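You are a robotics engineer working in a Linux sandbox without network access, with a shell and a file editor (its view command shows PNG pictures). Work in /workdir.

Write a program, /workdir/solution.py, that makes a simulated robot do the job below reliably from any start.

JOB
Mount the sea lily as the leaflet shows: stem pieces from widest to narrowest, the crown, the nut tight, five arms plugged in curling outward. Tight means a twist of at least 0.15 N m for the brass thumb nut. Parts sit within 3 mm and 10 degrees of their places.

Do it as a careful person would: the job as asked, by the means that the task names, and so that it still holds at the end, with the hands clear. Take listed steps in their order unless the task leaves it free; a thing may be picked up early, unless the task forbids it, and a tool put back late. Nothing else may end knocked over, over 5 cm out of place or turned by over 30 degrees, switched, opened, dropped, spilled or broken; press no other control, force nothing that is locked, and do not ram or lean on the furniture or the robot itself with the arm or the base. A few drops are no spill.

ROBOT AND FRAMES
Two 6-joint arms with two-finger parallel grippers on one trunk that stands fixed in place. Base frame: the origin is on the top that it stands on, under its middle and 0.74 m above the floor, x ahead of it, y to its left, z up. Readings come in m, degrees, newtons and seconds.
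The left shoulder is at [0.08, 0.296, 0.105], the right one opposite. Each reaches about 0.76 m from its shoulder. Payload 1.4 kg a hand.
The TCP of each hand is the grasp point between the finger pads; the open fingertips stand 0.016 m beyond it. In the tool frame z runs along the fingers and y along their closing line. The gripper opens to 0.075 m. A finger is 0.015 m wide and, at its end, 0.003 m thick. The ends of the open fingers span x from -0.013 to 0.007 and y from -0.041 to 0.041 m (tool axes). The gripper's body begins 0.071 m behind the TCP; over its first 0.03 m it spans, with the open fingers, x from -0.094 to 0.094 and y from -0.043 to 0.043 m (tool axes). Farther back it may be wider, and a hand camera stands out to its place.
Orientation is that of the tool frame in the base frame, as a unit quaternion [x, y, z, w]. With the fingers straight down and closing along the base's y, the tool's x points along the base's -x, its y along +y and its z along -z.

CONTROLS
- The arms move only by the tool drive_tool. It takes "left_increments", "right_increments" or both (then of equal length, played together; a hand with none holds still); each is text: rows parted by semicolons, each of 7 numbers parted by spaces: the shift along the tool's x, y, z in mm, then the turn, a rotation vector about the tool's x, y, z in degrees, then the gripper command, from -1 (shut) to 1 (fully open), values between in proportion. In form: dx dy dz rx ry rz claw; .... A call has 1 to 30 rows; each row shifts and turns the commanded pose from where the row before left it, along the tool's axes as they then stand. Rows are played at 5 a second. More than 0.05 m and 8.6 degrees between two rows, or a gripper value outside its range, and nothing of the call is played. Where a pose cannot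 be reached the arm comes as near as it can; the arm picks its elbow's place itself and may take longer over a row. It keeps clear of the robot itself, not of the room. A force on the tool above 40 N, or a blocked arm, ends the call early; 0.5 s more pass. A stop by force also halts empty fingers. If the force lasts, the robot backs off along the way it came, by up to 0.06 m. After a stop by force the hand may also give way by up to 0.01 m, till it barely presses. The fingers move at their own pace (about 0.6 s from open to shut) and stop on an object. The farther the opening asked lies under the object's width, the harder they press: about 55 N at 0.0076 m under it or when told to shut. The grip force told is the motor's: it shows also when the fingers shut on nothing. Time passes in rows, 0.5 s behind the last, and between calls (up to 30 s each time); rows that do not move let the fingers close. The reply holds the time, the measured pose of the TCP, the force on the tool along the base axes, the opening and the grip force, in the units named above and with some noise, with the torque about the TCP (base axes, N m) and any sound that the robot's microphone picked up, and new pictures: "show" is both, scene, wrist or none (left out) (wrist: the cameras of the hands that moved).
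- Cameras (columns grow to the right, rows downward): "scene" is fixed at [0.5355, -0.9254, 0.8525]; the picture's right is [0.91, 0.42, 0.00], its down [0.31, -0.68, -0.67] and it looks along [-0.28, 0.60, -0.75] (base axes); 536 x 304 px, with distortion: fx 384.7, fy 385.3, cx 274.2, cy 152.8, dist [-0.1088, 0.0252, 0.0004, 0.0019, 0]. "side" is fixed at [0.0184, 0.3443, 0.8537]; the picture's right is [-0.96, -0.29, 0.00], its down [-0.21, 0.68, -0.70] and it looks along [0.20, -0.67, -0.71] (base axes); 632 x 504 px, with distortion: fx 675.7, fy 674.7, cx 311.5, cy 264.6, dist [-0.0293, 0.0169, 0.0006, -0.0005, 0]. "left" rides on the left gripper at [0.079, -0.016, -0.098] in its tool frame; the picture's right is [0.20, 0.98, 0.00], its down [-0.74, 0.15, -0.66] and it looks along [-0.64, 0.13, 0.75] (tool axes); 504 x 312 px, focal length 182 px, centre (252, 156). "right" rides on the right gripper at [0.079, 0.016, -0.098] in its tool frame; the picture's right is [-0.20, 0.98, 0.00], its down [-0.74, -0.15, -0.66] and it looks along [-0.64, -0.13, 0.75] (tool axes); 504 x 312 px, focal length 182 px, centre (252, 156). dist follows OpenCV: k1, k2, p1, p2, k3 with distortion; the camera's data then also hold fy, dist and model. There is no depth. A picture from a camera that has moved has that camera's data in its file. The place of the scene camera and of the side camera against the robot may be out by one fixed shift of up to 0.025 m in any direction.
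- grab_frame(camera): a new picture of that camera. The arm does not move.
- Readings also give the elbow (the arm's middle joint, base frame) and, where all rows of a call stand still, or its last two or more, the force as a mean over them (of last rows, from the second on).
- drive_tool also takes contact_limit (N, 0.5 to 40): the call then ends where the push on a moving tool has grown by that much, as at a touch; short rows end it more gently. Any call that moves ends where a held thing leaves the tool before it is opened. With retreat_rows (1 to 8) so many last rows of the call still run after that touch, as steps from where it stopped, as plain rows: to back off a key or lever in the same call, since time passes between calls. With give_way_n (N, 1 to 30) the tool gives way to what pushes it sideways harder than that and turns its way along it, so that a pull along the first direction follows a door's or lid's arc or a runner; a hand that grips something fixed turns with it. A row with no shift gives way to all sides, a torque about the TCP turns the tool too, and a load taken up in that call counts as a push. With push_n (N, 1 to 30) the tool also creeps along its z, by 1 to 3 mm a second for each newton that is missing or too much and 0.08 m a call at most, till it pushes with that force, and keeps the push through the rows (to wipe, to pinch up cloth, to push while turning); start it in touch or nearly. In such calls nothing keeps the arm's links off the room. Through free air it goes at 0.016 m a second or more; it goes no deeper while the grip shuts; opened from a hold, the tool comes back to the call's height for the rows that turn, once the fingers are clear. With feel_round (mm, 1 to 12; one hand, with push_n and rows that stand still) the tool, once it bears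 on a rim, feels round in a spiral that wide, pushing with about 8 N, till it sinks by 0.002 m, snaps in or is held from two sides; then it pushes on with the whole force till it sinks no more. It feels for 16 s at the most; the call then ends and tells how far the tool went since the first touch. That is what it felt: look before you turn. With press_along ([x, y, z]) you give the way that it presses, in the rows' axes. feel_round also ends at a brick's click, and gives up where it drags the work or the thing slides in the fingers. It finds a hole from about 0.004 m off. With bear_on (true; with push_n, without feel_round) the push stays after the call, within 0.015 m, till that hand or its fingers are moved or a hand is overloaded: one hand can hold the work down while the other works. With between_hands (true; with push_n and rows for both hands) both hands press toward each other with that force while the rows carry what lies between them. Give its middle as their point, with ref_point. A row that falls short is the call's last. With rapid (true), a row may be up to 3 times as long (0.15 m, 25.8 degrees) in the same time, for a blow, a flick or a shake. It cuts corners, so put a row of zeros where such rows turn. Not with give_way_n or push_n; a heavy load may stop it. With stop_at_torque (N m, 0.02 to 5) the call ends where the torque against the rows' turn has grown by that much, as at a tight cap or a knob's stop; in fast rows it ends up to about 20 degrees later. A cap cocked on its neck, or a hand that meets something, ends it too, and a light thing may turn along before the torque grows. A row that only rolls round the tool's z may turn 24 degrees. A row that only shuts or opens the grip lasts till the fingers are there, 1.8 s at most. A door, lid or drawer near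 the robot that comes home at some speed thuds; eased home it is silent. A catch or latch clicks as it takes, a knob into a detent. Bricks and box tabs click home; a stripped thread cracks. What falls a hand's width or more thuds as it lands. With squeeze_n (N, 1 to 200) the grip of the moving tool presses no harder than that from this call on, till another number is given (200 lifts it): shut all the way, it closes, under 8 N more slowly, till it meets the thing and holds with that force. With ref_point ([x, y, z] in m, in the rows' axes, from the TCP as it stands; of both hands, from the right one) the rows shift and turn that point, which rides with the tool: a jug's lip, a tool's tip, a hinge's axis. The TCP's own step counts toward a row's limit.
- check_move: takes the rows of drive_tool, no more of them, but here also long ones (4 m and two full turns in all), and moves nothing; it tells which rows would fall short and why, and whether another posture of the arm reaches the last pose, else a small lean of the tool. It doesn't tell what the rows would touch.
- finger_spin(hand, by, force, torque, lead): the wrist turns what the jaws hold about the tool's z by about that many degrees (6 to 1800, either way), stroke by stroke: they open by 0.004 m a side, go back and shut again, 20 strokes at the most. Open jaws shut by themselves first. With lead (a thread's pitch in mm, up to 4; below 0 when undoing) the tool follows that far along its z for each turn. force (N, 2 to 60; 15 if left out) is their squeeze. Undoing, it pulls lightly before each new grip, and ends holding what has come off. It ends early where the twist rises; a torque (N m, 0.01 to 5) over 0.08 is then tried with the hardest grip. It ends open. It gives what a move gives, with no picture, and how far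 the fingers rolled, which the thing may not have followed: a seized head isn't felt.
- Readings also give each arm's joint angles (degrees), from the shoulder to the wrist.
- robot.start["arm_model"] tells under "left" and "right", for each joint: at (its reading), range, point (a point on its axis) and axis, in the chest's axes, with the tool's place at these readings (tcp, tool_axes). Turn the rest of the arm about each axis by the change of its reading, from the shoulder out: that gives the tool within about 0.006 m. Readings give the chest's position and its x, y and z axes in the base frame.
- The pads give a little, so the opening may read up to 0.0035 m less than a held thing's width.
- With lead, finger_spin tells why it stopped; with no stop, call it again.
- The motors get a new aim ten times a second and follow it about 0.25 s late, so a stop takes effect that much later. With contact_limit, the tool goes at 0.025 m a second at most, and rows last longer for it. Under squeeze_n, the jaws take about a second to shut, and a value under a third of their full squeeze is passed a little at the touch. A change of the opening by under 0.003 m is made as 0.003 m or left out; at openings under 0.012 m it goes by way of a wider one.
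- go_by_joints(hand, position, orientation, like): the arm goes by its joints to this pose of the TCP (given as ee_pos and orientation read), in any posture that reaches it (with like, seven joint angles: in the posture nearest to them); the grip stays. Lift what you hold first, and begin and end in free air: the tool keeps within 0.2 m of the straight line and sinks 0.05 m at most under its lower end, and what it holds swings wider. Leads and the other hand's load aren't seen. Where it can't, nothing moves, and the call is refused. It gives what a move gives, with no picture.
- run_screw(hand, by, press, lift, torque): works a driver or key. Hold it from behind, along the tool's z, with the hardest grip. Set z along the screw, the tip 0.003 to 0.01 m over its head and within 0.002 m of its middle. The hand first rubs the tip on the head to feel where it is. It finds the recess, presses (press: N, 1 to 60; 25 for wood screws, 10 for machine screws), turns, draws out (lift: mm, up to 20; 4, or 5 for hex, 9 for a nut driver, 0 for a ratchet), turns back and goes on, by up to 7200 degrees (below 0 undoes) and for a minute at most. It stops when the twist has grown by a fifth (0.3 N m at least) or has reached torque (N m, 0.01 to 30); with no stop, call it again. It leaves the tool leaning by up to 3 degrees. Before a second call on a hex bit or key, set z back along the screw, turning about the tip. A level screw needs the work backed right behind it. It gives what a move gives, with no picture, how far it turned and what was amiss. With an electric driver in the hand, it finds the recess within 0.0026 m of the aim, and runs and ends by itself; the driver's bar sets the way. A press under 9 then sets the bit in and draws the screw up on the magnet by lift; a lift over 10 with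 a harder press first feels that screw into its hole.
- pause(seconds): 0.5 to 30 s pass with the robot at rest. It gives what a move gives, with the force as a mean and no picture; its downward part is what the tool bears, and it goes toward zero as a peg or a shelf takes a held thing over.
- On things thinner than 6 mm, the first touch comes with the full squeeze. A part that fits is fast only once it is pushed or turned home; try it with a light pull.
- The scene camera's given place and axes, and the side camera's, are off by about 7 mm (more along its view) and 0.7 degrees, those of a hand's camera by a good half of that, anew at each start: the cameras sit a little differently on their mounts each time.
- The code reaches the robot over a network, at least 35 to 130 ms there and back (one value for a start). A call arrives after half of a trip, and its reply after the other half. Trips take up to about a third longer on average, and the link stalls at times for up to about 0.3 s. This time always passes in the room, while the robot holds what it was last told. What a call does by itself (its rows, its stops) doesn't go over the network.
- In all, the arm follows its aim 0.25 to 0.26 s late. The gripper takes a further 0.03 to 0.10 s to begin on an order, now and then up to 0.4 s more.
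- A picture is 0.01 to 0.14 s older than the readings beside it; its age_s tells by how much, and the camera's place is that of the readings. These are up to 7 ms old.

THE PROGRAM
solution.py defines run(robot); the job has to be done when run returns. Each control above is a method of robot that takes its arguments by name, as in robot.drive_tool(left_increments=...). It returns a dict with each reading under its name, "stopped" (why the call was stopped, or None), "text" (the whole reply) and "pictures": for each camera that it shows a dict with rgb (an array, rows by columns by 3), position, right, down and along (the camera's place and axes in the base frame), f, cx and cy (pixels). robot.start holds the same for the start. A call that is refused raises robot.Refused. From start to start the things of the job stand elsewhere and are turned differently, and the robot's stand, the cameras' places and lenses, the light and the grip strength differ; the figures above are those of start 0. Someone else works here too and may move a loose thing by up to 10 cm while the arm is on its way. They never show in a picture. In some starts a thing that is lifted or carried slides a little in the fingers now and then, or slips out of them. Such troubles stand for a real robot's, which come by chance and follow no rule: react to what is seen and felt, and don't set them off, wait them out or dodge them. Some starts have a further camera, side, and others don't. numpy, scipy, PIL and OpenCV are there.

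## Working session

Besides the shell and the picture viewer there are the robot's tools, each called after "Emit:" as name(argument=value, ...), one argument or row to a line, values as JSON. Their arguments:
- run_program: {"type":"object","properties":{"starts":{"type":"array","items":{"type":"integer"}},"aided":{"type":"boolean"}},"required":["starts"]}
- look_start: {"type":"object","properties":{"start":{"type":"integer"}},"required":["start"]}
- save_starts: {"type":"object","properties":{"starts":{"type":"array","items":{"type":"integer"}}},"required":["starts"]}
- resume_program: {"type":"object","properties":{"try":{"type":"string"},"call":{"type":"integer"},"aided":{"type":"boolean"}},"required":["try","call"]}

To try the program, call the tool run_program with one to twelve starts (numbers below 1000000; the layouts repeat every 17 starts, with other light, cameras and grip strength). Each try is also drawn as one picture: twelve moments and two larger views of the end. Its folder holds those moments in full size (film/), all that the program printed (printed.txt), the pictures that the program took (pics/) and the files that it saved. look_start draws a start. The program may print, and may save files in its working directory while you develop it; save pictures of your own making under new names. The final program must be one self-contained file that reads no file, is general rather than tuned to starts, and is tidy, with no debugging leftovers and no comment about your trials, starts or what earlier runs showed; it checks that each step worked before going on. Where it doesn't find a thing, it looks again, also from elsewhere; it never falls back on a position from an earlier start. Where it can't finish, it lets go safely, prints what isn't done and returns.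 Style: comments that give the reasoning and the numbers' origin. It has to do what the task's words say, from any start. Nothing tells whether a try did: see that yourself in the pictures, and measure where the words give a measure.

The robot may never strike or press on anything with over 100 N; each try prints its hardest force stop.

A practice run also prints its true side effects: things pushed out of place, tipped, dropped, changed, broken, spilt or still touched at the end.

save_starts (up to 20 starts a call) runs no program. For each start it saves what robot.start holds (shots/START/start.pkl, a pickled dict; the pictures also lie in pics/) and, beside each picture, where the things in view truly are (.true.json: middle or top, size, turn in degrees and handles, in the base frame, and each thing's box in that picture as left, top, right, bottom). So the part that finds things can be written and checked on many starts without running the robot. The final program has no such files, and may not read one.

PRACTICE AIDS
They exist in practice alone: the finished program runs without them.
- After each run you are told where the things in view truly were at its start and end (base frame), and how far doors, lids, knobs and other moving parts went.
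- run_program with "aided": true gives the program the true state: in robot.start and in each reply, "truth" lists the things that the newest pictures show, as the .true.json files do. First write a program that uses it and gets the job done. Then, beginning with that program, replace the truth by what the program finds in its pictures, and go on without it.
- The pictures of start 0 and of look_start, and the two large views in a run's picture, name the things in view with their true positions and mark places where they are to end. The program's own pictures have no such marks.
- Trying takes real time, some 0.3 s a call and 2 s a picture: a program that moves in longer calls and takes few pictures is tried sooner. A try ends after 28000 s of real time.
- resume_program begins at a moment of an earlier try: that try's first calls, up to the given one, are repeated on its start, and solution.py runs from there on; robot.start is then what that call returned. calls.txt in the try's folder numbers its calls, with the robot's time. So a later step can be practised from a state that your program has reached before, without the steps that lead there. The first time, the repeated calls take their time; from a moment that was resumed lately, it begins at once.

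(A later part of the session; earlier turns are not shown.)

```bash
            raise Trouble('an arm is out of reach')
        return hole, *choice

    def take_arm(self, hole, swing, lean):
        """Draws an arm out of the holder. False if the holder has been moved."""
        hand, before = self.hand, self.holder
        hand.opening, self.last_seen = ARM_OPENING, self.stand_of(hole)[:3, 3]
        view = hand.travel(backed(stalk_grasp(self.stand_of(hole), swing, lean)), self.blocks(), look=True)
        self.locate_holder([view])
        say('near holder', (self.holder - before) * 1000)
        if norm((self.holder - before) * [1, 1, 0.1]) > 0.006 or hand.view is not view:
            return False
        grasp = stalk_grasp(self.stand_of(hole), swing, lean)
        hand.line(grasp, 0.008)
        hand.settle(grasp, 0.0006)
        hand.grip(0, look=True)
        say('grip arm', hole, swing, lean, hand.width, (inverse(hand.pose) @ self.stand_of(hole))[:3, 3] * 1000)
        if not 0.004 < hand.width < 0.009:
            raise Trouble('the fingers did not get the arm')
        holder = fit_shape([hand.view], HOLDER, self.holder)
        stand, first = self.stand_of(hole, holder), hand.pose
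        self.carry('arm', stand, stalk_grasp(stand, swing, lean))
        self.waiting.remove(hole)
        # A leaning peg wedges in its hole and takes the holder along, so the arm is first set straight.
        straight = stand @ frame(-PEG / 2 * UP, rot([0, -ARM_LEAN, 0])) @ frame(PEG / 2 * UP) @ inverse(stand) @ first
        hand.line(straight)
        hand.line(shifted(straight, 0.019 * UP), 0.003, onward=True, shake=0.5, look=True)
        holder = fit_shape([hand.view], HOLDER, self.holder)
        say('lifted', None if holder is None else (holder - self.holder) * 1000, truth(self, 'holder'))
        if holder is None or norm(holder[:2] - self.holder[:2]) > 0.004:
            hand.line(straight, 0.003, onward=True, shake=0.5)
            hand.release(ARM_OPENING)
            self.waiting.append(hole)
            raise Trouble('the holder came up with the arm')
        hand.line(shifted(straight, 0.035 * UP), 0.01, onward=True)
        return True

    @property
    def free(self):
        return [k for k in range(5) if k not in self.plugged]

    def look_at_crown(self):
        """Finds base and crown anew. The crown's turn shows in its free sockets."""
        self.hand.opening, top = ARM_OPENING, self.rod + CROWN_TOP * UP
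        before = self.base
        self.base = self.locate(SLAB, before, [self.look_at(self.rod + 0.07 * UP, (0.3, 0.33), (0, -20, 20), (42, 46, 50))])
        top = self.rod + CROWN_TOP * UP
        say('base', (self.base - before) * [1000, 1000, 57.3], truth(self, 'base'))

        def shown(eye):
            if self.crown is None:
                return self.free
            hiding = np.vstack([[*top + 0.006 * UP, 0.0115]] + [part_balls('arm', self.socket_of(k)) for k in self.plugged])
            return [k for k in self.free if in_sight(self.socket_of(k)[:3, 3], eye, hiding, 0.0025)]

        if self.crown is not None:
            self.crown = np.r_[self.base[:2], self.crown[2]]
        if not self.free:
            return
        for twists in ((0, 10, -10, 20, -20, 30, -30), (40, 30, 20), (-40, -30, -20)):
            view = self.look_at(top, (0.18, 0.21, 0.24), twists, (42, 46, 50), liked=shown)
            crown, share = fit_crown(view, top, None if self.crown is None else self.crown[2], shown(view.eye) or self.free)
            say('crown', shown(view.eye), (crown[:2] - self.base[:2]) * 1000, np.degrees(crown[2]), None if self.crown is None else np.degrees(crown[2] - self.crown[2]), share, truth(self, 'crown'))
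            if share > 0.5:
                self.crown = crown
                return
        raise Trouble('could not make out the sockets of the crown')

    def socket_for(self, held):
        """The free socket in which an arm that is held so can be plugged best, or None."""
        poses = {k: self.socket_of(k) @ inverse(held) for k in self.free}
        for k, pose in sorted(poses.items(), key=lambda item: abs(self.twist_of(item[1]) - 12)):
            if self.clear([pose, shifted(pose, 0.03 * UP), self.way_out(pose)], ARM_OPENING, self.blocks(), 0.001):
                return k
        return None

    @staticmethod
    def way_out(pose):
        return shifted(pose, 0.03 * UP - 0.03 * pose[:3, 2])

    def turn_wanted(self):
        """By how much the crown is still to be turned. That is always clockwise, which cannot undo the nut.

        Under the nut the crown may turn by itself or take the base along; then the base has to come
        full circle. Else the crown ends as the leaflet has it.
        """
        base = np.degrees(self.base[2] - self.base_yaw)
        crown = np.degrees(self.crown[2] - self.base[2]) + 90
        if self.free:
            return -360
        if not -18 < wrap(base) < 10:
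            return -(base % 360)
        return 0 if self.base_turns or abs(wrap(crown, 72)) < 7 else -(crown % 72) - 3

    def turn_possible(self, pose, most):
        """How far the hand can swing clockwise round the rod from this pose."""
        axis, blocks, by = frame(self.rod), self.blocks(but=range(5)), 0
        while by > most:
            then = axis @ frame([0, 0, 0], yawed(max(by - 4, most))) @ inverse(axis) @ pose
            if self.twist_of(then) < -44 or not self.clear([then, self.way_out(then)], ARM_OPENING, blocks):
                break
            by = max(by - 4, most)
        return by

    def turn_and_leave(self):
        """Turns the crown by the plugged arm that the hand holds, and lets go."""
        hand = self.hand
        by, first, before = self.turn_possible(hand.pose, self.turn_wanted()), hand.pose, self.base[2]
        if by < -3:
            self.swing_round(self.crown, by)
        turned = wrap(bearing(hand.pose[:3, 1]) - bearing(first[:3, 1]))
        say('turned', by, turned, hand.force, hand.reply['right_wrist_torque'])
        self.crown = self.crown + [0, 0, np.radians(turned + min(6, -turned / 4))]  # the peg's play and the pads give that much
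        hand.release(ARM_OPENING)
        hand.line(self.way_out(hand.pose), 0.008, look=True)
        crown = self.crown[2]
        self.look_at_crown()
        if turned < -25:
            self.base_turns = wrap(np.degrees(self.base[2] - before)) < turned / 2

    def turn_crown(self):
        """Takes hold of a plugged arm to turn the crown on."""
        hand, best = self.hand, (-3, None, None)
        for swing, k, lean in product((0, 180, 150, -150, 120, -120), self.plugged, (42, 52)):
            grasp = stalk_grasp(self.socket_of(k), swing, lean)
            if self.clear([grasp, backed(grasp), self.way_out(grasp)], ARM_OPENING, self.blocks(but=[k]), 0.001):
                best = min(best, (self.turn_possible(grasp, self.turn_wanted()), k, grasp), key=lambda b: b[0])
            if best[0] <= max(-30, self.turn_wanted()):
                break
        _, k, grasp = best
        if grasp is None:
            raise Trouble('found no hold to turn the crown by')
        hand.opening = ARM_OPENING
        hand.travel(self.way_out(grasp), self.blocks())
        hand.line(grasp, 0.008)
        hand.settle(grasp, 0.001)
        hand.grip(0)
        say('regrip', k, hand.width)
        if hand.width < 0.004:
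            raise Trouble('the fingers did not get the arm')
        self.turn_and_leave()

    def plug(self, k):
        hand, socket = self.hand, self.socket_of(k)
        tip, mouth = place(self.held, -PEG * UP), socket[:3, 3]
        axes = (socket @ inverse(self.held))[:3, :3]
        hand.travel(frame(mouth + 0.025 * UP - axes @ tip, axes), self.blocks(), look=True)
        self.last_seen = self.rod
        # A touch beside the socket tells whether the arm has slid down in the fingers.
        beside = 0.007 * socket[:3, 1] * (1 if (k + 1) % 5 in self.free else -1)
        hand.line(frame(mouth + beside + 0.012 * UP - axes @ tip, axes), 0.008)
        slid = hand.touch(tip, mouth + beside + 0.01 * UP, 0.016) - CROWN_TOP
        say('over crown', hand.width, self.twist_of(hand.pose), 'slid', slid * 1000)
        tip = tip - slid * axes[2]
        hand.settle(frame(mouth + 0.003 * UP - axes @ tip, axes), 0.0006)
        if not hand.feed(tip, mouth + 0.003 * UP, CROWN_TOP - 0.006, 0.0005):
            raise Trouble('an arm does not go into its socket')
        aim = hand.model.tool(hand.aim, hand.side)
        home = shifted(aim, (CROWN_TOP - PEG - 0.006 - place(aim, tip)[2]) * UP)
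        hand.line(home, 0.002, onward=True, shake=0.6)
        depth = CROWN_TOP - place(hand.pose, tip)[2]
        say('in', (place(hand.pose, tip) - mouth) * 1000, hand.force)
        hand.line(shifted(home, 0.005 * UP), onward=True)
        if not PEG - 0.003 < depth < PEG + 0.0035:
            raise Trouble('an arm does not sit in its socket')
        self.plugged.append(k)
        hand.load = NO_LOAD

    def plug_arm(self, again):
        """Brings one more arm to the crown, and turns that on so that the next socket comes within reach."""
        count = len(self.plugged)
        if again or self.crown is None:
            self.look_at_crown()
            self.look_at_holder()
        for _ in range(12):
            hole, swing, lean = self.next_arm()
            stand = self.stand_of(hole)
            k = self.socket_for(inverse(stalk_grasp(stand, swing, lean)) @ stand)
            if k is None:
                self.turn_crown()
            elif self.take_arm(hole, swing, lean):
                self.plug(k)
                return self.turn_and_leave()
        raise Trouble('an arm could not be brought to the crown')

    def square_up(self, again):
        for _ in range(10):
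            if again:
                self.look_at_crown()
            if not self.turn_wanted():
                return
            self.turn_crown()
        raise Trouble('the base is not turned back')

    # ---- the whole job

    def back_off(self):
        """Frees the hand after a step has failed. What it holds is set down on the table."""
        hand = self.hand
        if len(hand.load):
            hand.line(shifted(hand.pose, 0.03 * UP), 0.008, shake=0.5)
            lean = lean_of(hand.pose)
            goals = (self.spot_for(self.carried, self.held, lean - less) for less in (0, 10, 20))
            goal = next((goal for goal in goals if goal is not None), None)
            if goal is not None:
                self.put_down(goal)
                self.last_seen = self.loose.pop(self.carried)[:3, 3]
                return
        hand.release(max(hand.width + 0.012, ARM_OPENING))
        hand.line(self.way_out(hand.pose), 0.008)
        hand.robot.pause(seconds=3)  # what has fallen may still roll

    def attempt(self, step, *what):
        for tries in range(4):
            try:
                return step(*what, tries > 0)
            except Trouble as trouble:
                say('TROUBLE', trouble)
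                save(self, 'trouble%d' % len(self.hand.robot.log))
                self.back_off()
                if tries == 3:
                    raise

    def build(self):
        self.survey()
        self.last_seen = self.foot + 0.2 * heading(0)
        say('base', self.base, 'holder', self.holder, len(self.loose), len(self.easel))
        save(self, 'survey')
        for name in list(PARTS)[:-1]:
            self.attempt(self.mount, name)
        save(self, 'nut')
        self.attempt(self.screw_nut)
        save(self, 'tight')
        self.finish()

    def finish(self):
        self.base_yaw, self.base_turns, self.holder_home = self.base[2], False, None
        while self.free:
            self.attempt(self.plug_arm)
            save(self, 'arm%d' % len(self.plugged))
        self.attempt(self.square_up)
        self.attempt(self.return_holder)
        self.hand.travel(self.polar(0.25, -60, 0.15, 45, 0), self.blocks())
        say('DONE', np.degrees(wrap(self.base[2] - self.base_yaw, 2 * np.pi)), wrap(np.degrees(self.crown[2] - self.base[2]) + 90, 72))
E
python3 - <<'E'
s=open('/workdir/src/a_core.py').read()
s=s.replace("from functools import lru_cache\n","from functools import lru_cache\nfrom itertools import chain, product\n")
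s=s.replace('''def norm(vector):''','''def lean_of(pose):
    """The lean with which facing() gives these tool axes."""
    return np.degrees(np.arctan2(-pose[2, 0], -pose[2, 2]))


def backed(pose):
    """Where the hand is before it slides its fingers round a thing."""
    return shifted(pose, -0.04 * pose[:3, 2])


def norm(vector):''')
open('/workdir/src/a_core.py','w').write(s)
s=open('/workdir/src/d_t_parts.py').read()
s+='''

def stalk_grasp(stand, swing, lean):
    """A grasp on a standing arm, `swing` degrees round from straight behind its curl.

    It is 42 mm up the stalk, so that the camera clears the table and the crown.
    """
    low, high = place(stand, ARM[[6, 7], :3])
    turn = bearing(stand[:3, 0]) - swing
    tip = -np.arctan2(heading(turn + 90) @ (high - low), (high - low)[2])  # lays the pads along the stalk
    axes = rot(heading(turn) * tip) @ facing(turn, lean)
    return frame(0.8 * low + 0.2 * high - 0.005 * axes[:, 2], axes)


def in_sight(point, eye, balls, margin):
    """Whether the line from a point to the eye passes all balls."""
    way = (eye - point) / norm(eye - point)
    along = np.maximum((balls[:, :3] - point) @ way, 0)
    return (norm(balls[:, :3] - point - along[:, None] * way) > balls[:, 3] + margin).all()
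'''
open('/workdir/src/d_t_parts.py','w').write(s)
s=open('/workdir/src/e_hand.py').read()
a=s.index('def balls_as_blocks');b=s.index('@lru_cache')
open('/workdir/src/e_hand.py','w').write(s[:a]+s[b:])
E
cat > dev/x12.py <<'E'

def run(robot):
    Job(robot).build()
_QUIET=('tap','stroke','grip','down','saved','at rod','mounted','more','near holder','over crown','turned','in','grip arm','crown','plan','stack','lifted','base','holder','nut touch','nut tight')
E
dev/mk.sh dev/x12.py; python3 - <<'E'
exec(open('/workdir/dev/off.py').read())
print([lean_of(frame([0,0,0],facing(30,l))) for l in (-40,10,50)])
import os
for run in sorted(os.listdir('/workdir/runs')):
    if not run.startswith(('022','024')) or not os.path.exists(f'/workdir/runs/{run}/state_survey.pkl'): continue
    self=restore(None,run,'survey');views=self.views
    def curls_at(holder):
        tips = np.vstack([place(self.stand_of(hole, holder), ARM[-4:-1, :3]) for hole in range(5)])
        return [np.clip(tint(v.colours(tips))[:, 1], 0, 0.4).mean() for v in views if v.sees(tips).all()]
    h=fit_shape(views,HOLDER,self.holder)
    print(run,np.array(curls_at(h)),np.array(curls_at(h+[0,0,np.pi])))
E
```

```text
[np.float64(-40.0), np.float64(10.0), np.float64(50.0)]
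022_start0 [0.18 0.2  0.16 0.13 0.2  0.23 0.07] [0.29 0.31]
022_start1 [0.25 0.22 0.26 0.24 0.17] [0.31 0.35]
022_start2 [0.27 0.24 0.25 0.28 0.23] [0.33 0.32 0.36 0.36 0.35 0.37]
022_start3 [0.17 0.13 0.17 0.19 0.13] [0.22 0.23 0.25]
022_start4 [0.25 0.26 0.16 0.1  0.19 0.3 ] [0.25 0.3 ]
022_start5 [0.17 0.1 ] [0.21]
024_start10 [] [0.19]
024_start11 [0.3  0.38] [0.33 0.28 0.23 0.16 0.19 0.28]
024_start12 [0.34] [0.28 0.32 0.29 0.25]
024_start13 [0.32] [0.2  0.25 0.29 0.18]
024_start6 [0.24 0.29] [0.34 0.26 0.22 0.12 0.15 0.26]
024_start7 [0.33] [0.15 0.24 0.13 0.22 0.14]
024_start8 [0.31] [0.22 0.26 0.23 0.28 0.23]
024_start9 [0.27 0.19 0.26 0.27 0.31] [0.21 0.15 0.18 0.21 0.13 0.13]
```

```bash
cd /workdir && ls src dev && wc -l src/*.py && cat dev/mk.sh dev/harness.py dev/x12.py dev/off.py
```

```text
dev:
V0.pkl
V3.pkl
V5.pkl
V9.pkl
ba.py
c0.pkl
c1.pkl
c10.pkl
c12.pkl
c14.pkl
c16.pkl
c2.pkl
c4.pkl
c5.pkl
c6.pkl
c7.pkl
c9.pkl
d0.pkl
d1.pkl
d10.pkl
d12.pkl
d14.pkl
d16.pkl
d2.pkl
d4.pkl
d5.pkl
d6.pkl
d7.pkl
d9.pkl
e1.py
e2.py
e3.py
e4.py
e5.py
e6.py
edge.py
g0.pkl
g1.pkl
g10.pkl
g12.pkl
g14.pkl
g16.pkl
g2.pkl
g4.pkl
g5.pkl
g6.pkl
g7.pkl
g9.pkl
g_nut_old.py
h_arms_old.py
harness.py
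kin.py
lay.py
lib0.py
lib1.py
mk.sh
mont.py
o1
o2
off.py
shapes.pkl
src_old1
src_old2
t1.py
t2.py
t3.py
t4.py
t5.py
t6.py
t7.py
u1.py
u2.py
u3.py
u4.py
u5.py
u6.py
u7.py
u8.py
u9.py
v1.py
v2.py
v3.py
v4.py
v5.py
v6.py
v7.py
v8.py
w1.py
w2.py
w3.py
w4.py
w5.py
w6.py
w7.py
w8.py
w9.py
x1.py
x10.py
x11.py
x12.py
x2.py
x3.py
x4.py
x5.py
x6.py
x7.py
x8.py
x9.py
y1.py
y10.py
y11.py
y2.py
y3.py
y4.py
y5.py
y6.py
y7.py
y8.py
y9.py

src:
a_core.py
b_view.py
c_find.py
d_shapes.py
d_t_parts.py
e_hand.py
f_job.py
g_parts.py
h_stack.py
i_arms.py
  223 src/a_core.py
  200 src/b_view.py
  178 src/c_find.py
  103 src/d_shapes.py
   71 src/d_t_parts.py
  282 src/e_hand.py
  187 src/f_job.py
  159 src/g_parts.py
  128 src/h_stack.py
  336 src/i_arms.py
 1867 total
#!/bin/bash
cd /workdir; cat src/[a-y]_*.py $1 dev/harness.py > solution.py; python3 -c "import ast;ast.parse(open('solution.py').read())"

import pickle as _pk, traceback as _tb
np.set_printoptions(precision=2,suppress=True,linewidth=220)
class _Log:
    def __init__(s,robot): s.r=robot;s.start=robot.start;s.Refused=robot.Refused;s.log=[('start',{},dict(robot.start))];s.t=0
    def __getattr__(s,n):
        f=getattr(s.r,n)
        def g(**k):
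            r=f(**k);s.log.append((n,k,dict(r)));s.t=r.get('time',s.t)
            ex=[l for l in r['text'].split('\n') if not l.startswith(('stops so far','left_','right_','time','chest','right joints allow','left joints allow','every row'))]
            if ex and n!='check_move': say('   >>',n,{a:b for a,b in k.items() if 'incre' not in a},*[e.replace("right hand out of reach, approached as far as the arm can","OOR").replace("; the commanded pose is now the measured one","")[:130] for e in ex])
            return r
        return g
_L=None
_QUIET=globals().get("_QUIET",())
def say(*a):
    if _QUIET and str(a[0]).strip() in _QUIET:
        open("more.txt","a").write(" ".join(map(str,("[%d]"%(len(_L.log)-1),*a)))+"\n");return
    print('[%d %.0f]'%(len(_L.log)-1,_L.t),*[('%.4g'%x if isinstance(x,float) else x) for x in a])
_run=run
def run(robot):
    global _L
    _L=_Log(robot)
    try: _run(_L)
    except Exception: print(" | ".join(l.strip() for l in _tb.format_exc().split("\n") if "File" in l or (l and l[0]!=" "))[-420:])
    finally:
        if 'REPLAY' not in globals(): _pk.dump(_L.log,open('log.pkl','wb'))

def save(job,tag):
    r=job.hand.robot;job.hand.robot=None
    _pk.dump(_flat(job),open(f'state_{tag}.pkl','wb'));job.hand.robot=r
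    say('saved',tag)
def _flat(o):
    n=type(o).__name__
    if n=='View':
        d=dict(o.__dict__);d['matches']={};d['features']=None;d['rgb']=d['rgb'].astype(np.uint8);return ('@','View',d)
    if n in('Job','Hand','Model','Kinematics'): return ('@',n,{k:_flat(v) for k,v in o.__dict__.items()})
    if type(o) is list: return [_flat(v) for v in o]
    return o
def _unflat(o):
    if type(o) is tuple and len(o)==3 and isinstance(o[0],str) and o[0]=='@':
        c=globals()[o[1]];x=c.__new__(c);x.__dict__={k:_unflat(v) for k,v in o[2].items()}
        if o[1]=='View': x.rgb=x.rgb.astype(np.float32)
        return x
    if type(o) is list: return [_unflat(v) for v in o]
    return o
def restore(robot,run,tag):
    job=_unflat(_pk.load(open(f'/workdir/runs/{run}/state_{tag}.pkl','rb')));job.hand.robot=robot
    return job
def truth(job,name):
    return [(t['centre'],t['yaw'],t['tilt']) for t in job.hand.reply.get('truth') or [] if name in t['name']]

def run(robot):
    Job(robot).build()
_QUIET=('tap','stroke','grip','down','saved','at rod','mounted','more','near holder','over crown','turned','in','grip arm','crown','plan','stack','lifted','base','holder','nut touch','nut tight')
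import os,glob,pickle,time,sys
os.environ['OMP_NUM_THREADS']='1';os.environ['OPENBLAS_NUM_THREADS']='1'
open('/tmp/all_src.py','w').write(''.join(open(f).read() for f in sorted(glob.glob('/workdir/src/[a-y]_*.py'))));exec(compile(open('/tmp/all_src.py').read(),'/tmp/all_src.py','exec'))
def say(*a): print(*a)
from PIL import Image
np.set_printoptions(precision=2,suppress=True,linewidth=190)
SET=[0,1,2,4,5,6,7,9,10,12,14,16]
def load(run):
    L=pickle.load(open(f'/workdir/runs/{run}/log.pkl','rb'))
    st=L[0]['reply'];model=Model(st);V=[];q=model.joints(st);side=np.zeros(6)
    for l in L[1:]:
        r=l['reply']
        if 'right_joint angles' not in r: continue
        q2=model.joints(r);side=np.clip(side+(q2-q)/np.radians(0.11),-1,1);q=q2
        if 'right' in r.get('pictures',{}):
            v=View(model,r,side);v.tag=l['tag'];v.truth=r.get('truth');V.append(v)
    return model,V,st
def dump(name,*o):
    pickle.dump(o,open(f'/workdir/dev/{name}.pkl','wb'))
def get(name): return pickle.load(open(f'/workdir/dev/{name}.pkl','rb'))
def show(ims,cols,scale=1,out='/workdir/pics/v.png'):
    ims=[np.clip(i,0,255).astype(np.uint8) for i in ims]
    ims=[cv2.resize(i if i.ndim==3 and i.shape[2]==3 else np.dstack([i]*3),None,fx=scale,fy=scale,interpolation=cv2.INTER_CUBIC if scale>=1 else cv2.INTER_AREA) for i in ims]
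    H=max(i.shape[0] for i in ims);W=max(i.shape[1] for i in ims)
    ims=[np.pad(i,((0,H-i.shape[0]),(0,W-i.shape[1]),(0,0))) for i in ims]
    ims+= [ims[0]*0]*(-len(ims)%cols)
    Image.fromarray(np.vstack([np.hstack(ims[i:i+cols]) for i in range(0,len(ims),cols)])).save(out)
def truths(V):
    T={}
    for v in V[::-1]:
        for t in v.truth or []: T[t['name']]=t
    return T
def gauge(V):
    """rigid map truth frame -> my frame, from the discs"""
    T=truths(V);A=[];B=[]
    for g in group_discs([d for v in V[:15] for d in find_discs(v)],0.012):
        if len(g)<2: continue
        t=min(T.values(),key=lambda t:norm(np.array(t['centre'][:2])-g[0].top[:2]))
        A.append(t['centre'][:2]);B.append(np.mean([d.top[:2] for d in g[:3]],0))
    A=np.array(A);B=np.array(B);a=A-A.mean(0);b=B-B.mean(0)
    ang=np.degrees(np.arctan2((a[:,0]*b[:,1]-a[:,1]*b[:,0]).sum(),(a*b).sum()));R=yawed(ang)
    return frame(np.r_[B.mean(0),0]-R@np.r_[A.mean(0),0],R),ang
_h=open('/workdir/dev/harness.py').read();exec(_h[_h.index('def _flat'):_h.index('def truth(')].replace('_pk','pickle'))
def replay(run,tag='survey',job=None):
    """job at the checkpoint, and per call (index,name,kwargs,reply,q,side,view)"""
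    job=job or restore(None,run,tag);m=job.hand.model
    L=pickle.load(open(f'/workdir/runs/{run}/log.pkl','rb'));q=None;side=np.zeros(6);out=[]
    for i,(n,k,r) in enumerate(L):
        if 'right_joint angles' not in r: out.append(None);continue
        q2=m.joints(r)
        if q is not None: side=np.clip(side+(q2-q)/np.radians(0.12),-1,1)
        q=q2
        out.append(dict(i=i,n=n,k=k,r=r,q=q,side=side,pose=m.tool(q,side),v=View(m,r,side) if 'right' in r.get('pictures',{}) else None))
    return job,out
def crop(v,at,h=50,w=None):
    c=v.pixels(np.array(at)) if len(at)==3 else at
    return cv2.getRectSubPix(v.rgb,(2*(w or h),2*h),(float(round(c[0]))-0.5,float(round(c[1]))-0.5))
```

```bash
cd /workdir && cat src/a_core.py src/b_view.py
```

```text
from collections import namedtuple
from functools import lru_cache
from itertools import chain, product

import cv2
import numpy as np
from scipy.linalg import block_diag
from scipy.ndimage import gaussian_filter1d
from scipy.sparse.csgraph import shortest_path
from scipy.spatial.transform import Rotation

UP = np.array([0.0, 0.0, 1.0])
EYE = np.eye(3)


class Trouble(Exception):
    """A step could not be done or did not work."""


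class Slipped(Trouble):
    """The hand has lost what it held."""


# ---------------------------------------------------------------- geometry

def rot(vector):
    return cv2.Rodrigues(np.asarray(vector, float))[0]


def rotvec(matrix):
    return Rotation.from_matrix(matrix).as_rotvec()


def frame(position, axes=EYE):
    pose = np.eye(4)
    pose[:3, :3], pose[:3, 3] = axes, position
    return pose


def place(pose, points):
    """Points given in a frame, seen from outside it."""
    return np.asarray(points) @ pose[:3, :3].T + pose[:3, 3]


def inverse(pose):
    return frame(-pose[:3, :3].T @ pose[:3, 3], pose[:3, :3].T)


def shifted(pose, by):
    return frame(pose[:3, 3] + by, pose[:3, :3])


def gap(a, b):
    """Shift and turn (base axes) that take pose a to pose b."""
    return np.r_[b[:3, 3] - a[:3, 3], rotvec(b[:3, :3] @ a[:3, :3].T)]


def stepped(pose, by):
    return frame(pose[:3, 3] + by[:3], rot(by[3:]) @ pose[:3, :3])


def heading(degrees):
    a = np.radians(degrees)
    return np.stack([np.cos(a), np.sin(a), np.zeros_like(a)], -1)


def bearing(vector):
    return np.degrees(np.arctan2(vector[1], vector[0]))


def wrap(degrees, period=360):
    return (degrees + period / 2) % period - period / 2


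def yawed(degrees):
    return rot(UP * np.radians(degrees))


def facing(yaw, lean):
    """Tool axes with a level closing line: the hand camera looks toward yaw, and the
    fingers lean that way from straight down."""
    return yawed(yaw) @ np.diag([-1.0, 1.0, -1.0]) @ rot([0, -np.radians(lean), 0])


def lean_of(pose):
    """The lean with which facing() gives these tool axes."""
    return np.degrees(np.arctan2(-pose[2, 0], -pose[2, 2]))


def backed(pose):
    """Where the hand is before it slides its fingers round a thing."""
    return shifted(pose, -0.04 * pose[:3, 2])


def norm(vector):
    return np.linalg.norm(vector, axis=-1)


# ---------------------------------------------------------------- the arm

class Kinematics:
    """The right arm as the motors see it. Angles are in radians."""
    JOINTS = [0, 1, 3, 4, 5, 6]  # the third reading is a joint that this arm lacks

    def __init__(self, start):
        model, chest = start['arm_model']['right'], np.array(start['chest position'])
        self.zero = np.radians(model['at'])[self.JOINTS]
        self.limits = np.radians(model['range'])[self.JOINTS]
        self.points = np.array(model['point'])[self.JOINTS] + chest
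        axes = np.array(model['axis'])[self.JOINTS]
        self.axes = axes / norm(axes)[:, None]
        self.tool = frame(model['tcp'] + chest, Rotation.from_matrix(np.array(model['tool_axes']).T).as_matrix())
        self.foot = self.points[0] * [1, 1, 0]

    def chain(self, q):
        """The tool's pose, and each joint's axis and point."""
        turn, shift, axes, points = EYE, np.zeros(3), np.zeros((6, 3)), np.zeros((6, 3))
        for k in range(6):
            axes[k], points[k] = turn @ self.axes[k], turn @ self.points[k] + shift
            turn = turn @ rot(self.axes[k] * (q[k] - self.zero[k]))
            shift = points[k] - turn @ self.points[k]
        return frame(shift, turn) @ self.tool, axes, points

    def jacobian(self, q):
        pose, axes, points = self.chain(q)
        return pose, np.vstack([np.cross(axes, pose[:3, 3] - points).T, axes.T])

    def solve(self, pose, near=None):
        """Joint angles for a pose, elbow up, or None. The limits are not looked at."""
        if near is None:
            turn = bearing(pose[:3, 3] - self.foot)
            near = np.radians([turn, 15, 80, 60, 90, wrap(turn - bearing(pose[:3, 1]) + 90)])
        q = np.array(near, float)
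        for _ in range(40):
            now, jac = self.jacobian(q)
            error = gap(now, pose)
            if np.abs(error).max() < 1e-5:
                return q
            step = jac.T @ np.linalg.solve(jac @ jac.T + 1e-5 * np.eye(6), error)
            q += step * min(1, 0.45 / np.abs(step).max())
        return None

    def room(self, q):
        """Degrees left to the nearest joint limit."""
        if q is None:
            return -99
        return np.degrees(np.minimum(q - self.limits[:, 0], self.limits[:, 1] - q).min())


class Model:
    """Where the hand and its camera truly are, given the motors' readings.

    The stand leans, each joint has a false zero, sags under its load and has play, and the
    camera sits a little off its drawn place. All of it is new at each start and is found by
    calibrate(). The figures are the typical value and the spread of each kind of error.
    """
    ZERO, SAG, SLACK, PLAY, STAND, MOUNT = (slice(0, 6), slice(6, 12), slice(12, 18), slice(18, 24),
                                            slice(24, 30), slice(30, 36))
    DEG = np.pi / 180
    TYPICAL = np.r_[np.zeros(6),
                    np.array([0, 0.04, 0.15, 0.35, 1.0, 0.5]) * DEG,
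                    np.zeros(6),
                    np.array([-0.12, -0.01, -0.02, 0, -0.05, -0.01]) * DEG,
                    -0.008, 0, 0, 0, -0.85 * DEG, 0,
                    np.zeros(6)]
    SPREAD = np.r_[np.array([0.001, 0.5, 0.4, 2.5, 2.5, 3.5]) * DEG,
                   np.array([0.001, 0.1, 0.15, 0.4, 1.0, 1.0]) * DEG,
                   np.array([0.001, 0.1, 0.001, 0.3, 0.5, 0.5]) * DEG,
                   np.array([0.04, 0.02, 0.02, 0.02, 0.04, 0.04]) * DEG,
                   1e-5, 1e-5, 0.003, 0.2 * DEG, 0.3 * DEG, 0.001 * DEG,
                   0.005, 0.003, 0.005, [0.25 * DEG] * 3]
    MASSES = np.array([1.4, 1.0, 0.45, 0.4, 0.6])  # kg, upper arm to hand; only their ratios matter

    def __init__(self, start):
        self.arm = Kinematics(start)
        self.drawn_mount = inverse(self.arm.tool) @ camera_pose(start['pictures']['right'])
        self.x = self.TYPICAL.copy()

    def joints(self, reply):
        """Joint angles, finer than their readings: the tool's and the camera's poses tell more digits."""
        q = np.radians(reply['right_joint angles'])[Kinematics.JOINTS]
        pose, jac = self.arm.jacobian(q)
        told = frame(reply['right_ee_pos'], Rotation.from_quat(reply['right_orientation']).as_matrix())
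        rows = [(np.eye(6), np.zeros(6), [6e-4] * 6), (jac, gap(pose, told), [1e-4] * 3 + [8e-4] * 3)]
        if 'right' in reply.get('pictures', {}):
            told = camera_pose(reply['pictures']['right']) @ inverse(self.drawn_mount)
            rows.append((jac, gap(pose, told), [1e-4] * 3 + [1e-4] * 3))
        a = np.vstack([j / np.array(s)[:, None] for j, _, s in rows])
        return q + np.linalg.lstsq(a, np.concatenate([e / s for _, e, s in rows]), rcond=None)[0]

    def errors(self, q, side, x):
        """True minus read joint angles; side tells which way each joint last turned."""
        pose, axes, at = self.arm.chain(q)
        middles = np.array([(at[1] + at[2]) / 2, (at[2] + at[3]) / 2, (at[3] + at[4]) / 2,
                            at[5], at[5] + 0.02 * pose[:3, 2]])
        levers = np.cross(UP, axes)
        carried = np.arange(1, 6)[None] >= np.arange(6)[:, None]
        torque = -9.81 * (carried * self.MASSES * np.einsum('jmk,jk->jm', middles - at[:, None], levers)).sum(1)
        return x[self.ZERO] + x[self.SAG] * torque + x[self.SLACK] * np.tanh(torque / 0.1) + x[self.PLAY] * side

    def stand(self, x):
        at = self.arm.points[0]
        return stepped(frame(at), x[self.STAND]) @ frame(-at)

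    def tool(self, q, side=0, x=None):
        x = self.x if x is None else x
        return self.stand(x) @ self.arm.chain(q + self.errors(q, side, x))[0]

    def mount(self, x=None):
        return stepped(self.drawn_mount, (self.x if x is None else x)[self.MOUNT])

    def readings_for(self, pose, side=0, near=None):
        """The joint readings at which the tool truly has this pose, or None."""
        true = self.arm.solve(inverse(self.stand(self.x)) @ pose, near)
        if true is None:
            return None
        return true - self.errors(true - self.errors(true, side, self.x), side, self.x)


def camera_pose(picture):
    axes = np.array([picture['right'], picture['down'], picture['along']]).T
    return frame(picture['position'], Rotation.from_matrix(axes).as_matrix())


# ---------------------------------------------------------------- pictures

def gripper_mask(shape):
    """False where the hand camera sees its own gripper, wide open."""
    outline = [(203, 133), (220, 233), (257, 253), (320, 250), (297, 117), (313, 117), (420, 217),
               (390, 287), (367, 312), (143, 312), (110, 263), (133, 213)]
    mask = np.ones(shape, np.uint8)
    cv2.fillPoly(mask, [np.array(outline, np.int32)], 0)
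    return cv2.erode(mask, np.ones((21, 21), np.uint8)) > 0  # the mount varies by about 10 px


class View:
    """One picture of the right hand's camera and the true pose that it was taken from."""

    def __init__(self, model, reply, side):
        picture = reply['pictures']['right']
        self.rgb = picture['rgb'].astype(np.float32)
        self.f, self.centre = picture['f'], np.array([picture['cx'], picture['cy']]) - 0.5
        self.q, self.side = model.joints(reply), side.copy()
        self.tool = model.tool(self.q, self.side)
        self.pose = self.tool @ model.mount()
        self.free = gripper_mask(self.rgb.shape[:2])
        self.features, self.matches = None, {}

    @property
    def eye(self):
        return self.pose[:3, 3]

    def pixels(self, points):
        local = (points - self.eye) @ self.pose[:3, :3]
        return local[..., :2] / np.maximum(local[..., 2:], 1e-3) * self.f + self.centre

    def rays(self, pixels):
        flat = (np.asarray(pixels) - self.centre) / self.f
        rays = np.concatenate([flat, np.ones_like(flat[..., :1])], -1) @ self.pose[:3, :3].T
        return rays / norm(rays)[..., None]

    def slide(self, point, z):
        """The point at height z that shows at the same pixel."""
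        return self.eye + (point - self.eye) * (z - self.eye[2]) / (point[2] - self.eye[2])

    def sees(self, points, past_gripper=True):
        size = np.array(self.free.shape[::-1])
        at = self.pixels(points)
        inside = ((at > 2) & (at < size - 3)).all(-1)
        if not past_gripper:
            return inside
        at = np.clip(at, 0, size - 1).astype(int)
        return inside & self.free[at[..., 1], at[..., 0]]

    def colours(self, points, image=None):
        return sample(self.rgb if image is None else image, self.pixels(points))


def sample(image, pixels):
    flat = pixels.reshape(-1, 2).astype(np.float32)
    grid = np.resize(flat, (-(-len(flat) // 1000) * 1000, 2)).reshape(-1, 1000, 2)  # remap wants short rows
    values = cv2.remap(image, grid, None, cv2.INTER_CUBIC, borderMode=cv2.BORDER_REPLICATE)
    return values.reshape(grid.shape[0] * 1000, -1)[:len(flat)].reshape(*pixels.shape[:-1], -1)


def level_grid(middle, half, step, z):
    a = np.arange(-half, half + step / 2, step)
    x, y = np.meshgrid(a + middle[0], a + middle[1], indexing='ij')
    return np.stack([x, y, np.full_like(x, z)], -1)


# ---------------------------------------------------------------- calibration

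def find_features(view):
    # The pictures are small, so they are doubled first. SIFT's places are a quarter pixel off.
    grey = cv2.cvtColor(view.rgb, cv2.COLOR_RGB2GRAY).astype(np.uint8)
    grey = cv2.resize(grey, None, fx=2, fy=2, interpolation=cv2.INTER_CUBIC)
    mask = cv2.resize(view.free.astype(np.uint8), grey.shape[::-1], interpolation=cv2.INTER_NEAREST)
    keys, words = cv2.SIFT_create(1500, contrastThreshold=0.015).detectAndCompute(grey, mask)
    if len(keys) < 2:
        return np.zeros((2, 2)), np.zeros((2, 128), np.float32)
    return (np.array([k.pt for k in keys]) + 0.25) / 2 - 0.5, np.sqrt(words / words.sum(1, keepdims=True))


def match(a, b):
    """Pairs of features that look alike and fit one motion of the camera."""
    likeness = a.features[1] @ b.features[1].T
    best, rows = likeness.argmax(1), np.arange(len(likeness))
    top = likeness[rows, best].copy()
    mutual = likeness.argmax(0)[best] == rows
    likeness[rows, best] = 0
    pairs = np.c_[rows, best][mutual & (1 - top < 0.6 * (1 - likeness.max(1)))]
    if len(pairs) < 12:
        return []
    lens = np.array([[a.f, 0, a.centre[0]], [0, a.f, a.centre[1]], [0, 0, 1]])
    _, good = cv2.findEssentialMat(a.features[0][pairs[:, 0]], b.features[0][pairs[:, 1]], lens,
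                                   cv2.RANSAC, 0.999, 0.7)
    return [] if good is None or good.sum() < 12 else pairs[good[:, 0] > 0].tolist()


def feature_tracks(views):
    """For each spot of the room that shows in three pictures or more, its (picture, pixel) pairs."""
    parent = {}

    def root(node):
        while parent.setdefault(node, node) != node:
            node = parent[node]
        return node

    for i, a in enumerate(views):
        a.features = a.features or find_features(a)
        for j, b in enumerate(views[:i]):
            if b not in a.matches:
                a.matches[b] = match(a, b) if a.pose[:3, 2] @ b.pose[:3, 2] > 0.3 else []
            for m, n in a.matches[b]:
                parent[root((i, m))] = root((j, n))
    groups = {}
    for node in list(parent):
        groups.setdefault(root(node), []).append(node)
    return [[(i, views[i].features[0][k]) for i, k in group] for group in groups.values()
            if len(group) == len({i for i, _ in group}) >= 3]


def triangulate(views, track):
    eyes = np.array([views[i].eye for i, _ in track])
    rays = np.array([views[i].rays(at) for i, at in track])
    across = EYE - rays[:, :, None] * rays[:, None]
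    point = np.linalg.solve(across.sum(0) + 1e-9 * EYE, np.einsum('nab,nb->a', across, eyes))
    if ((point - eyes) * rays).sum(1).min() < 0.05 or norm(point) > 6:
        return eyes[0] + 1.5 * rays[0]
    return point


def calibrate(model, views, marks=(), rounds=20):
    """Bundle adjustment: moves the room's spots, the cameras and the arm's errors until all agree.

    marks are (height, track) of spots whose height over the table is known; they level the frame.
    Returns the spots that are well placed, and the median misfit in pixels.
    """
    tracks = feature_tracks(views) + [track for _, track in marks]
    spots = np.array([triangulate(views, track) for track in tracks])
    n, m, p = len(views), len(spots), len(model.x)
    first = spots.copy()
    hold = np.full((m, 3), 0.25)  # a weak tie keeps far spots from running away
    for k, (height, _) in enumerate(marks, m - len(marks)):
        first[k, 2], hold[k, 2] = height, 1 / 0.0002 ** 2
    cam = np.array([i for track in tracks for i, _ in track])
    spot = np.array([k for k, track in enumerate(tracks) for _ in track])
    seen = np.array([at for track in tracks for _, at in track])
    trust = np.tile([1 / 0.0003 ** 2] * 3 + [1 / np.radians(0.05) ** 2] * 3, n)  # how well the model holds
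    f, centre = views[0].f, views[0].centre

    def expected(x):
        mount = model.mount(x)
        return [model.tool(v.q, v.side, x) @ mount for v in views]

    for turn in range(rounds):
        if turn % 7 == 0:
            now = expected(model.x)
            slope = np.array([np.concatenate([gap(a, b) for a, b in zip(now, expected(model.x + 1e-5 * e))])
                              for e in np.eye(p)]).T / 1e-5
        poses = np.array([v.pose for v in views])
        axes, arm = poses[cam, :3, :3], spots[spot] - poses[cam, :3, 3]
        local = np.einsum('nk,nkl->nl', arm, axes)
        depth = np.maximum(local[:, 2:], 0.02)
        miss = seen - (local[:, :2] / depth * f + centre)
        scale = max(0.4, 10 * 0.75 ** (turn * 20 / rounds))  # outliers are weeded out gradually
        weight = 1 / (1 + (norm(miss) / scale) ** 2) ** (1 if turn < 0.7 * rounds else 2) / 0.3 ** 2
        by_local = np.concatenate([np.eye(2) * (f / depth)[:, None], (-local[:, :2] * f / depth ** 2)[..., None]], 2)
        by_spot = by_local @ axes.transpose(0, 2, 1)
        both = np.concatenate([by_spot, -by_spot, np.cross(by_spot, arm[:, None])], 2)
        hess = np.einsum('n,nab,nac->nbc', weight, both, both)
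        grad = np.einsum('n,nab,na->nb', weight, both, miss)
        spot_hess, spot_grad = np.zeros((m, 3, 3)), hold * (first - spots)
        cam_hess, cam_grad, cross = np.zeros((n, 6, 6)), np.zeros((n, 6)), np.zeros((m, n, 6, 3))
        np.add.at(spot_hess, spot, hess[:, :3, :3])
        np.add.at(spot_grad, spot, grad[:, :3])
        np.add.at(cam_hess, cam, hess[:, 3:, 3:])
        np.add.at(cam_grad, cam, grad[:, 3:])
        np.add.at(cross, (spot, cam), hess[:, 3:, :3])
        damping = hold + (25 / norm(spots - poses[0, :3, 3]) ** 2)[:, None]
        loose = np.linalg.inv(spot_hess + EYE * damping[:, None])
        cross = cross.reshape(m, 6 * n, 3)
        carried = cross @ loose

        # The spots are eliminated; the cameras' poses and the model's numbers remain.
        tie = np.c_[np.eye(6 * n), -slope]
        off = np.concatenate([gap(v.pose, pose) for v, pose in zip(views, expected(model.x))])
        a, b = tie.T @ (trust[:, None] * tie), tie.T @ (trust * off)
        a[:6 * n, :6 * n] += block_diag(*cam_hess) - np.tensordot(carried, cross, ([0, 2], [0, 2]))
        b[:6 * n] += cam_grad.ravel() - np.einsum('mab,mb->a', carried, spot_grad)
        a[6 * n:, 6 * n:] += np.diag(model.SPREAD ** -2)
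        b[6 * n:] += (model.TYPICAL - model.x) / model.SPREAD ** 2
        step = np.linalg.solve(a, b)
        spots += np.einsum('mab,mb->ma', loose, spot_grad - np.einsum('mab,a->mb', cross, step[:6 * n]))
        model.x = model.x + step[6 * n:]
        for view, change in zip(views, step[:6 * n].reshape(n, 6)):
            view.pose = stepped(view.pose, change)
    for view in views:
        view.tool = view.pose @ inverse(model.mount())
    firm = (np.bincount(spot, norm(miss) < 0.7, m) >= 3) & (np.trace(loose, axis1=1, axis2=2) < 0.004 ** 2)
    return spots[firm], np.median(norm(miss))
```

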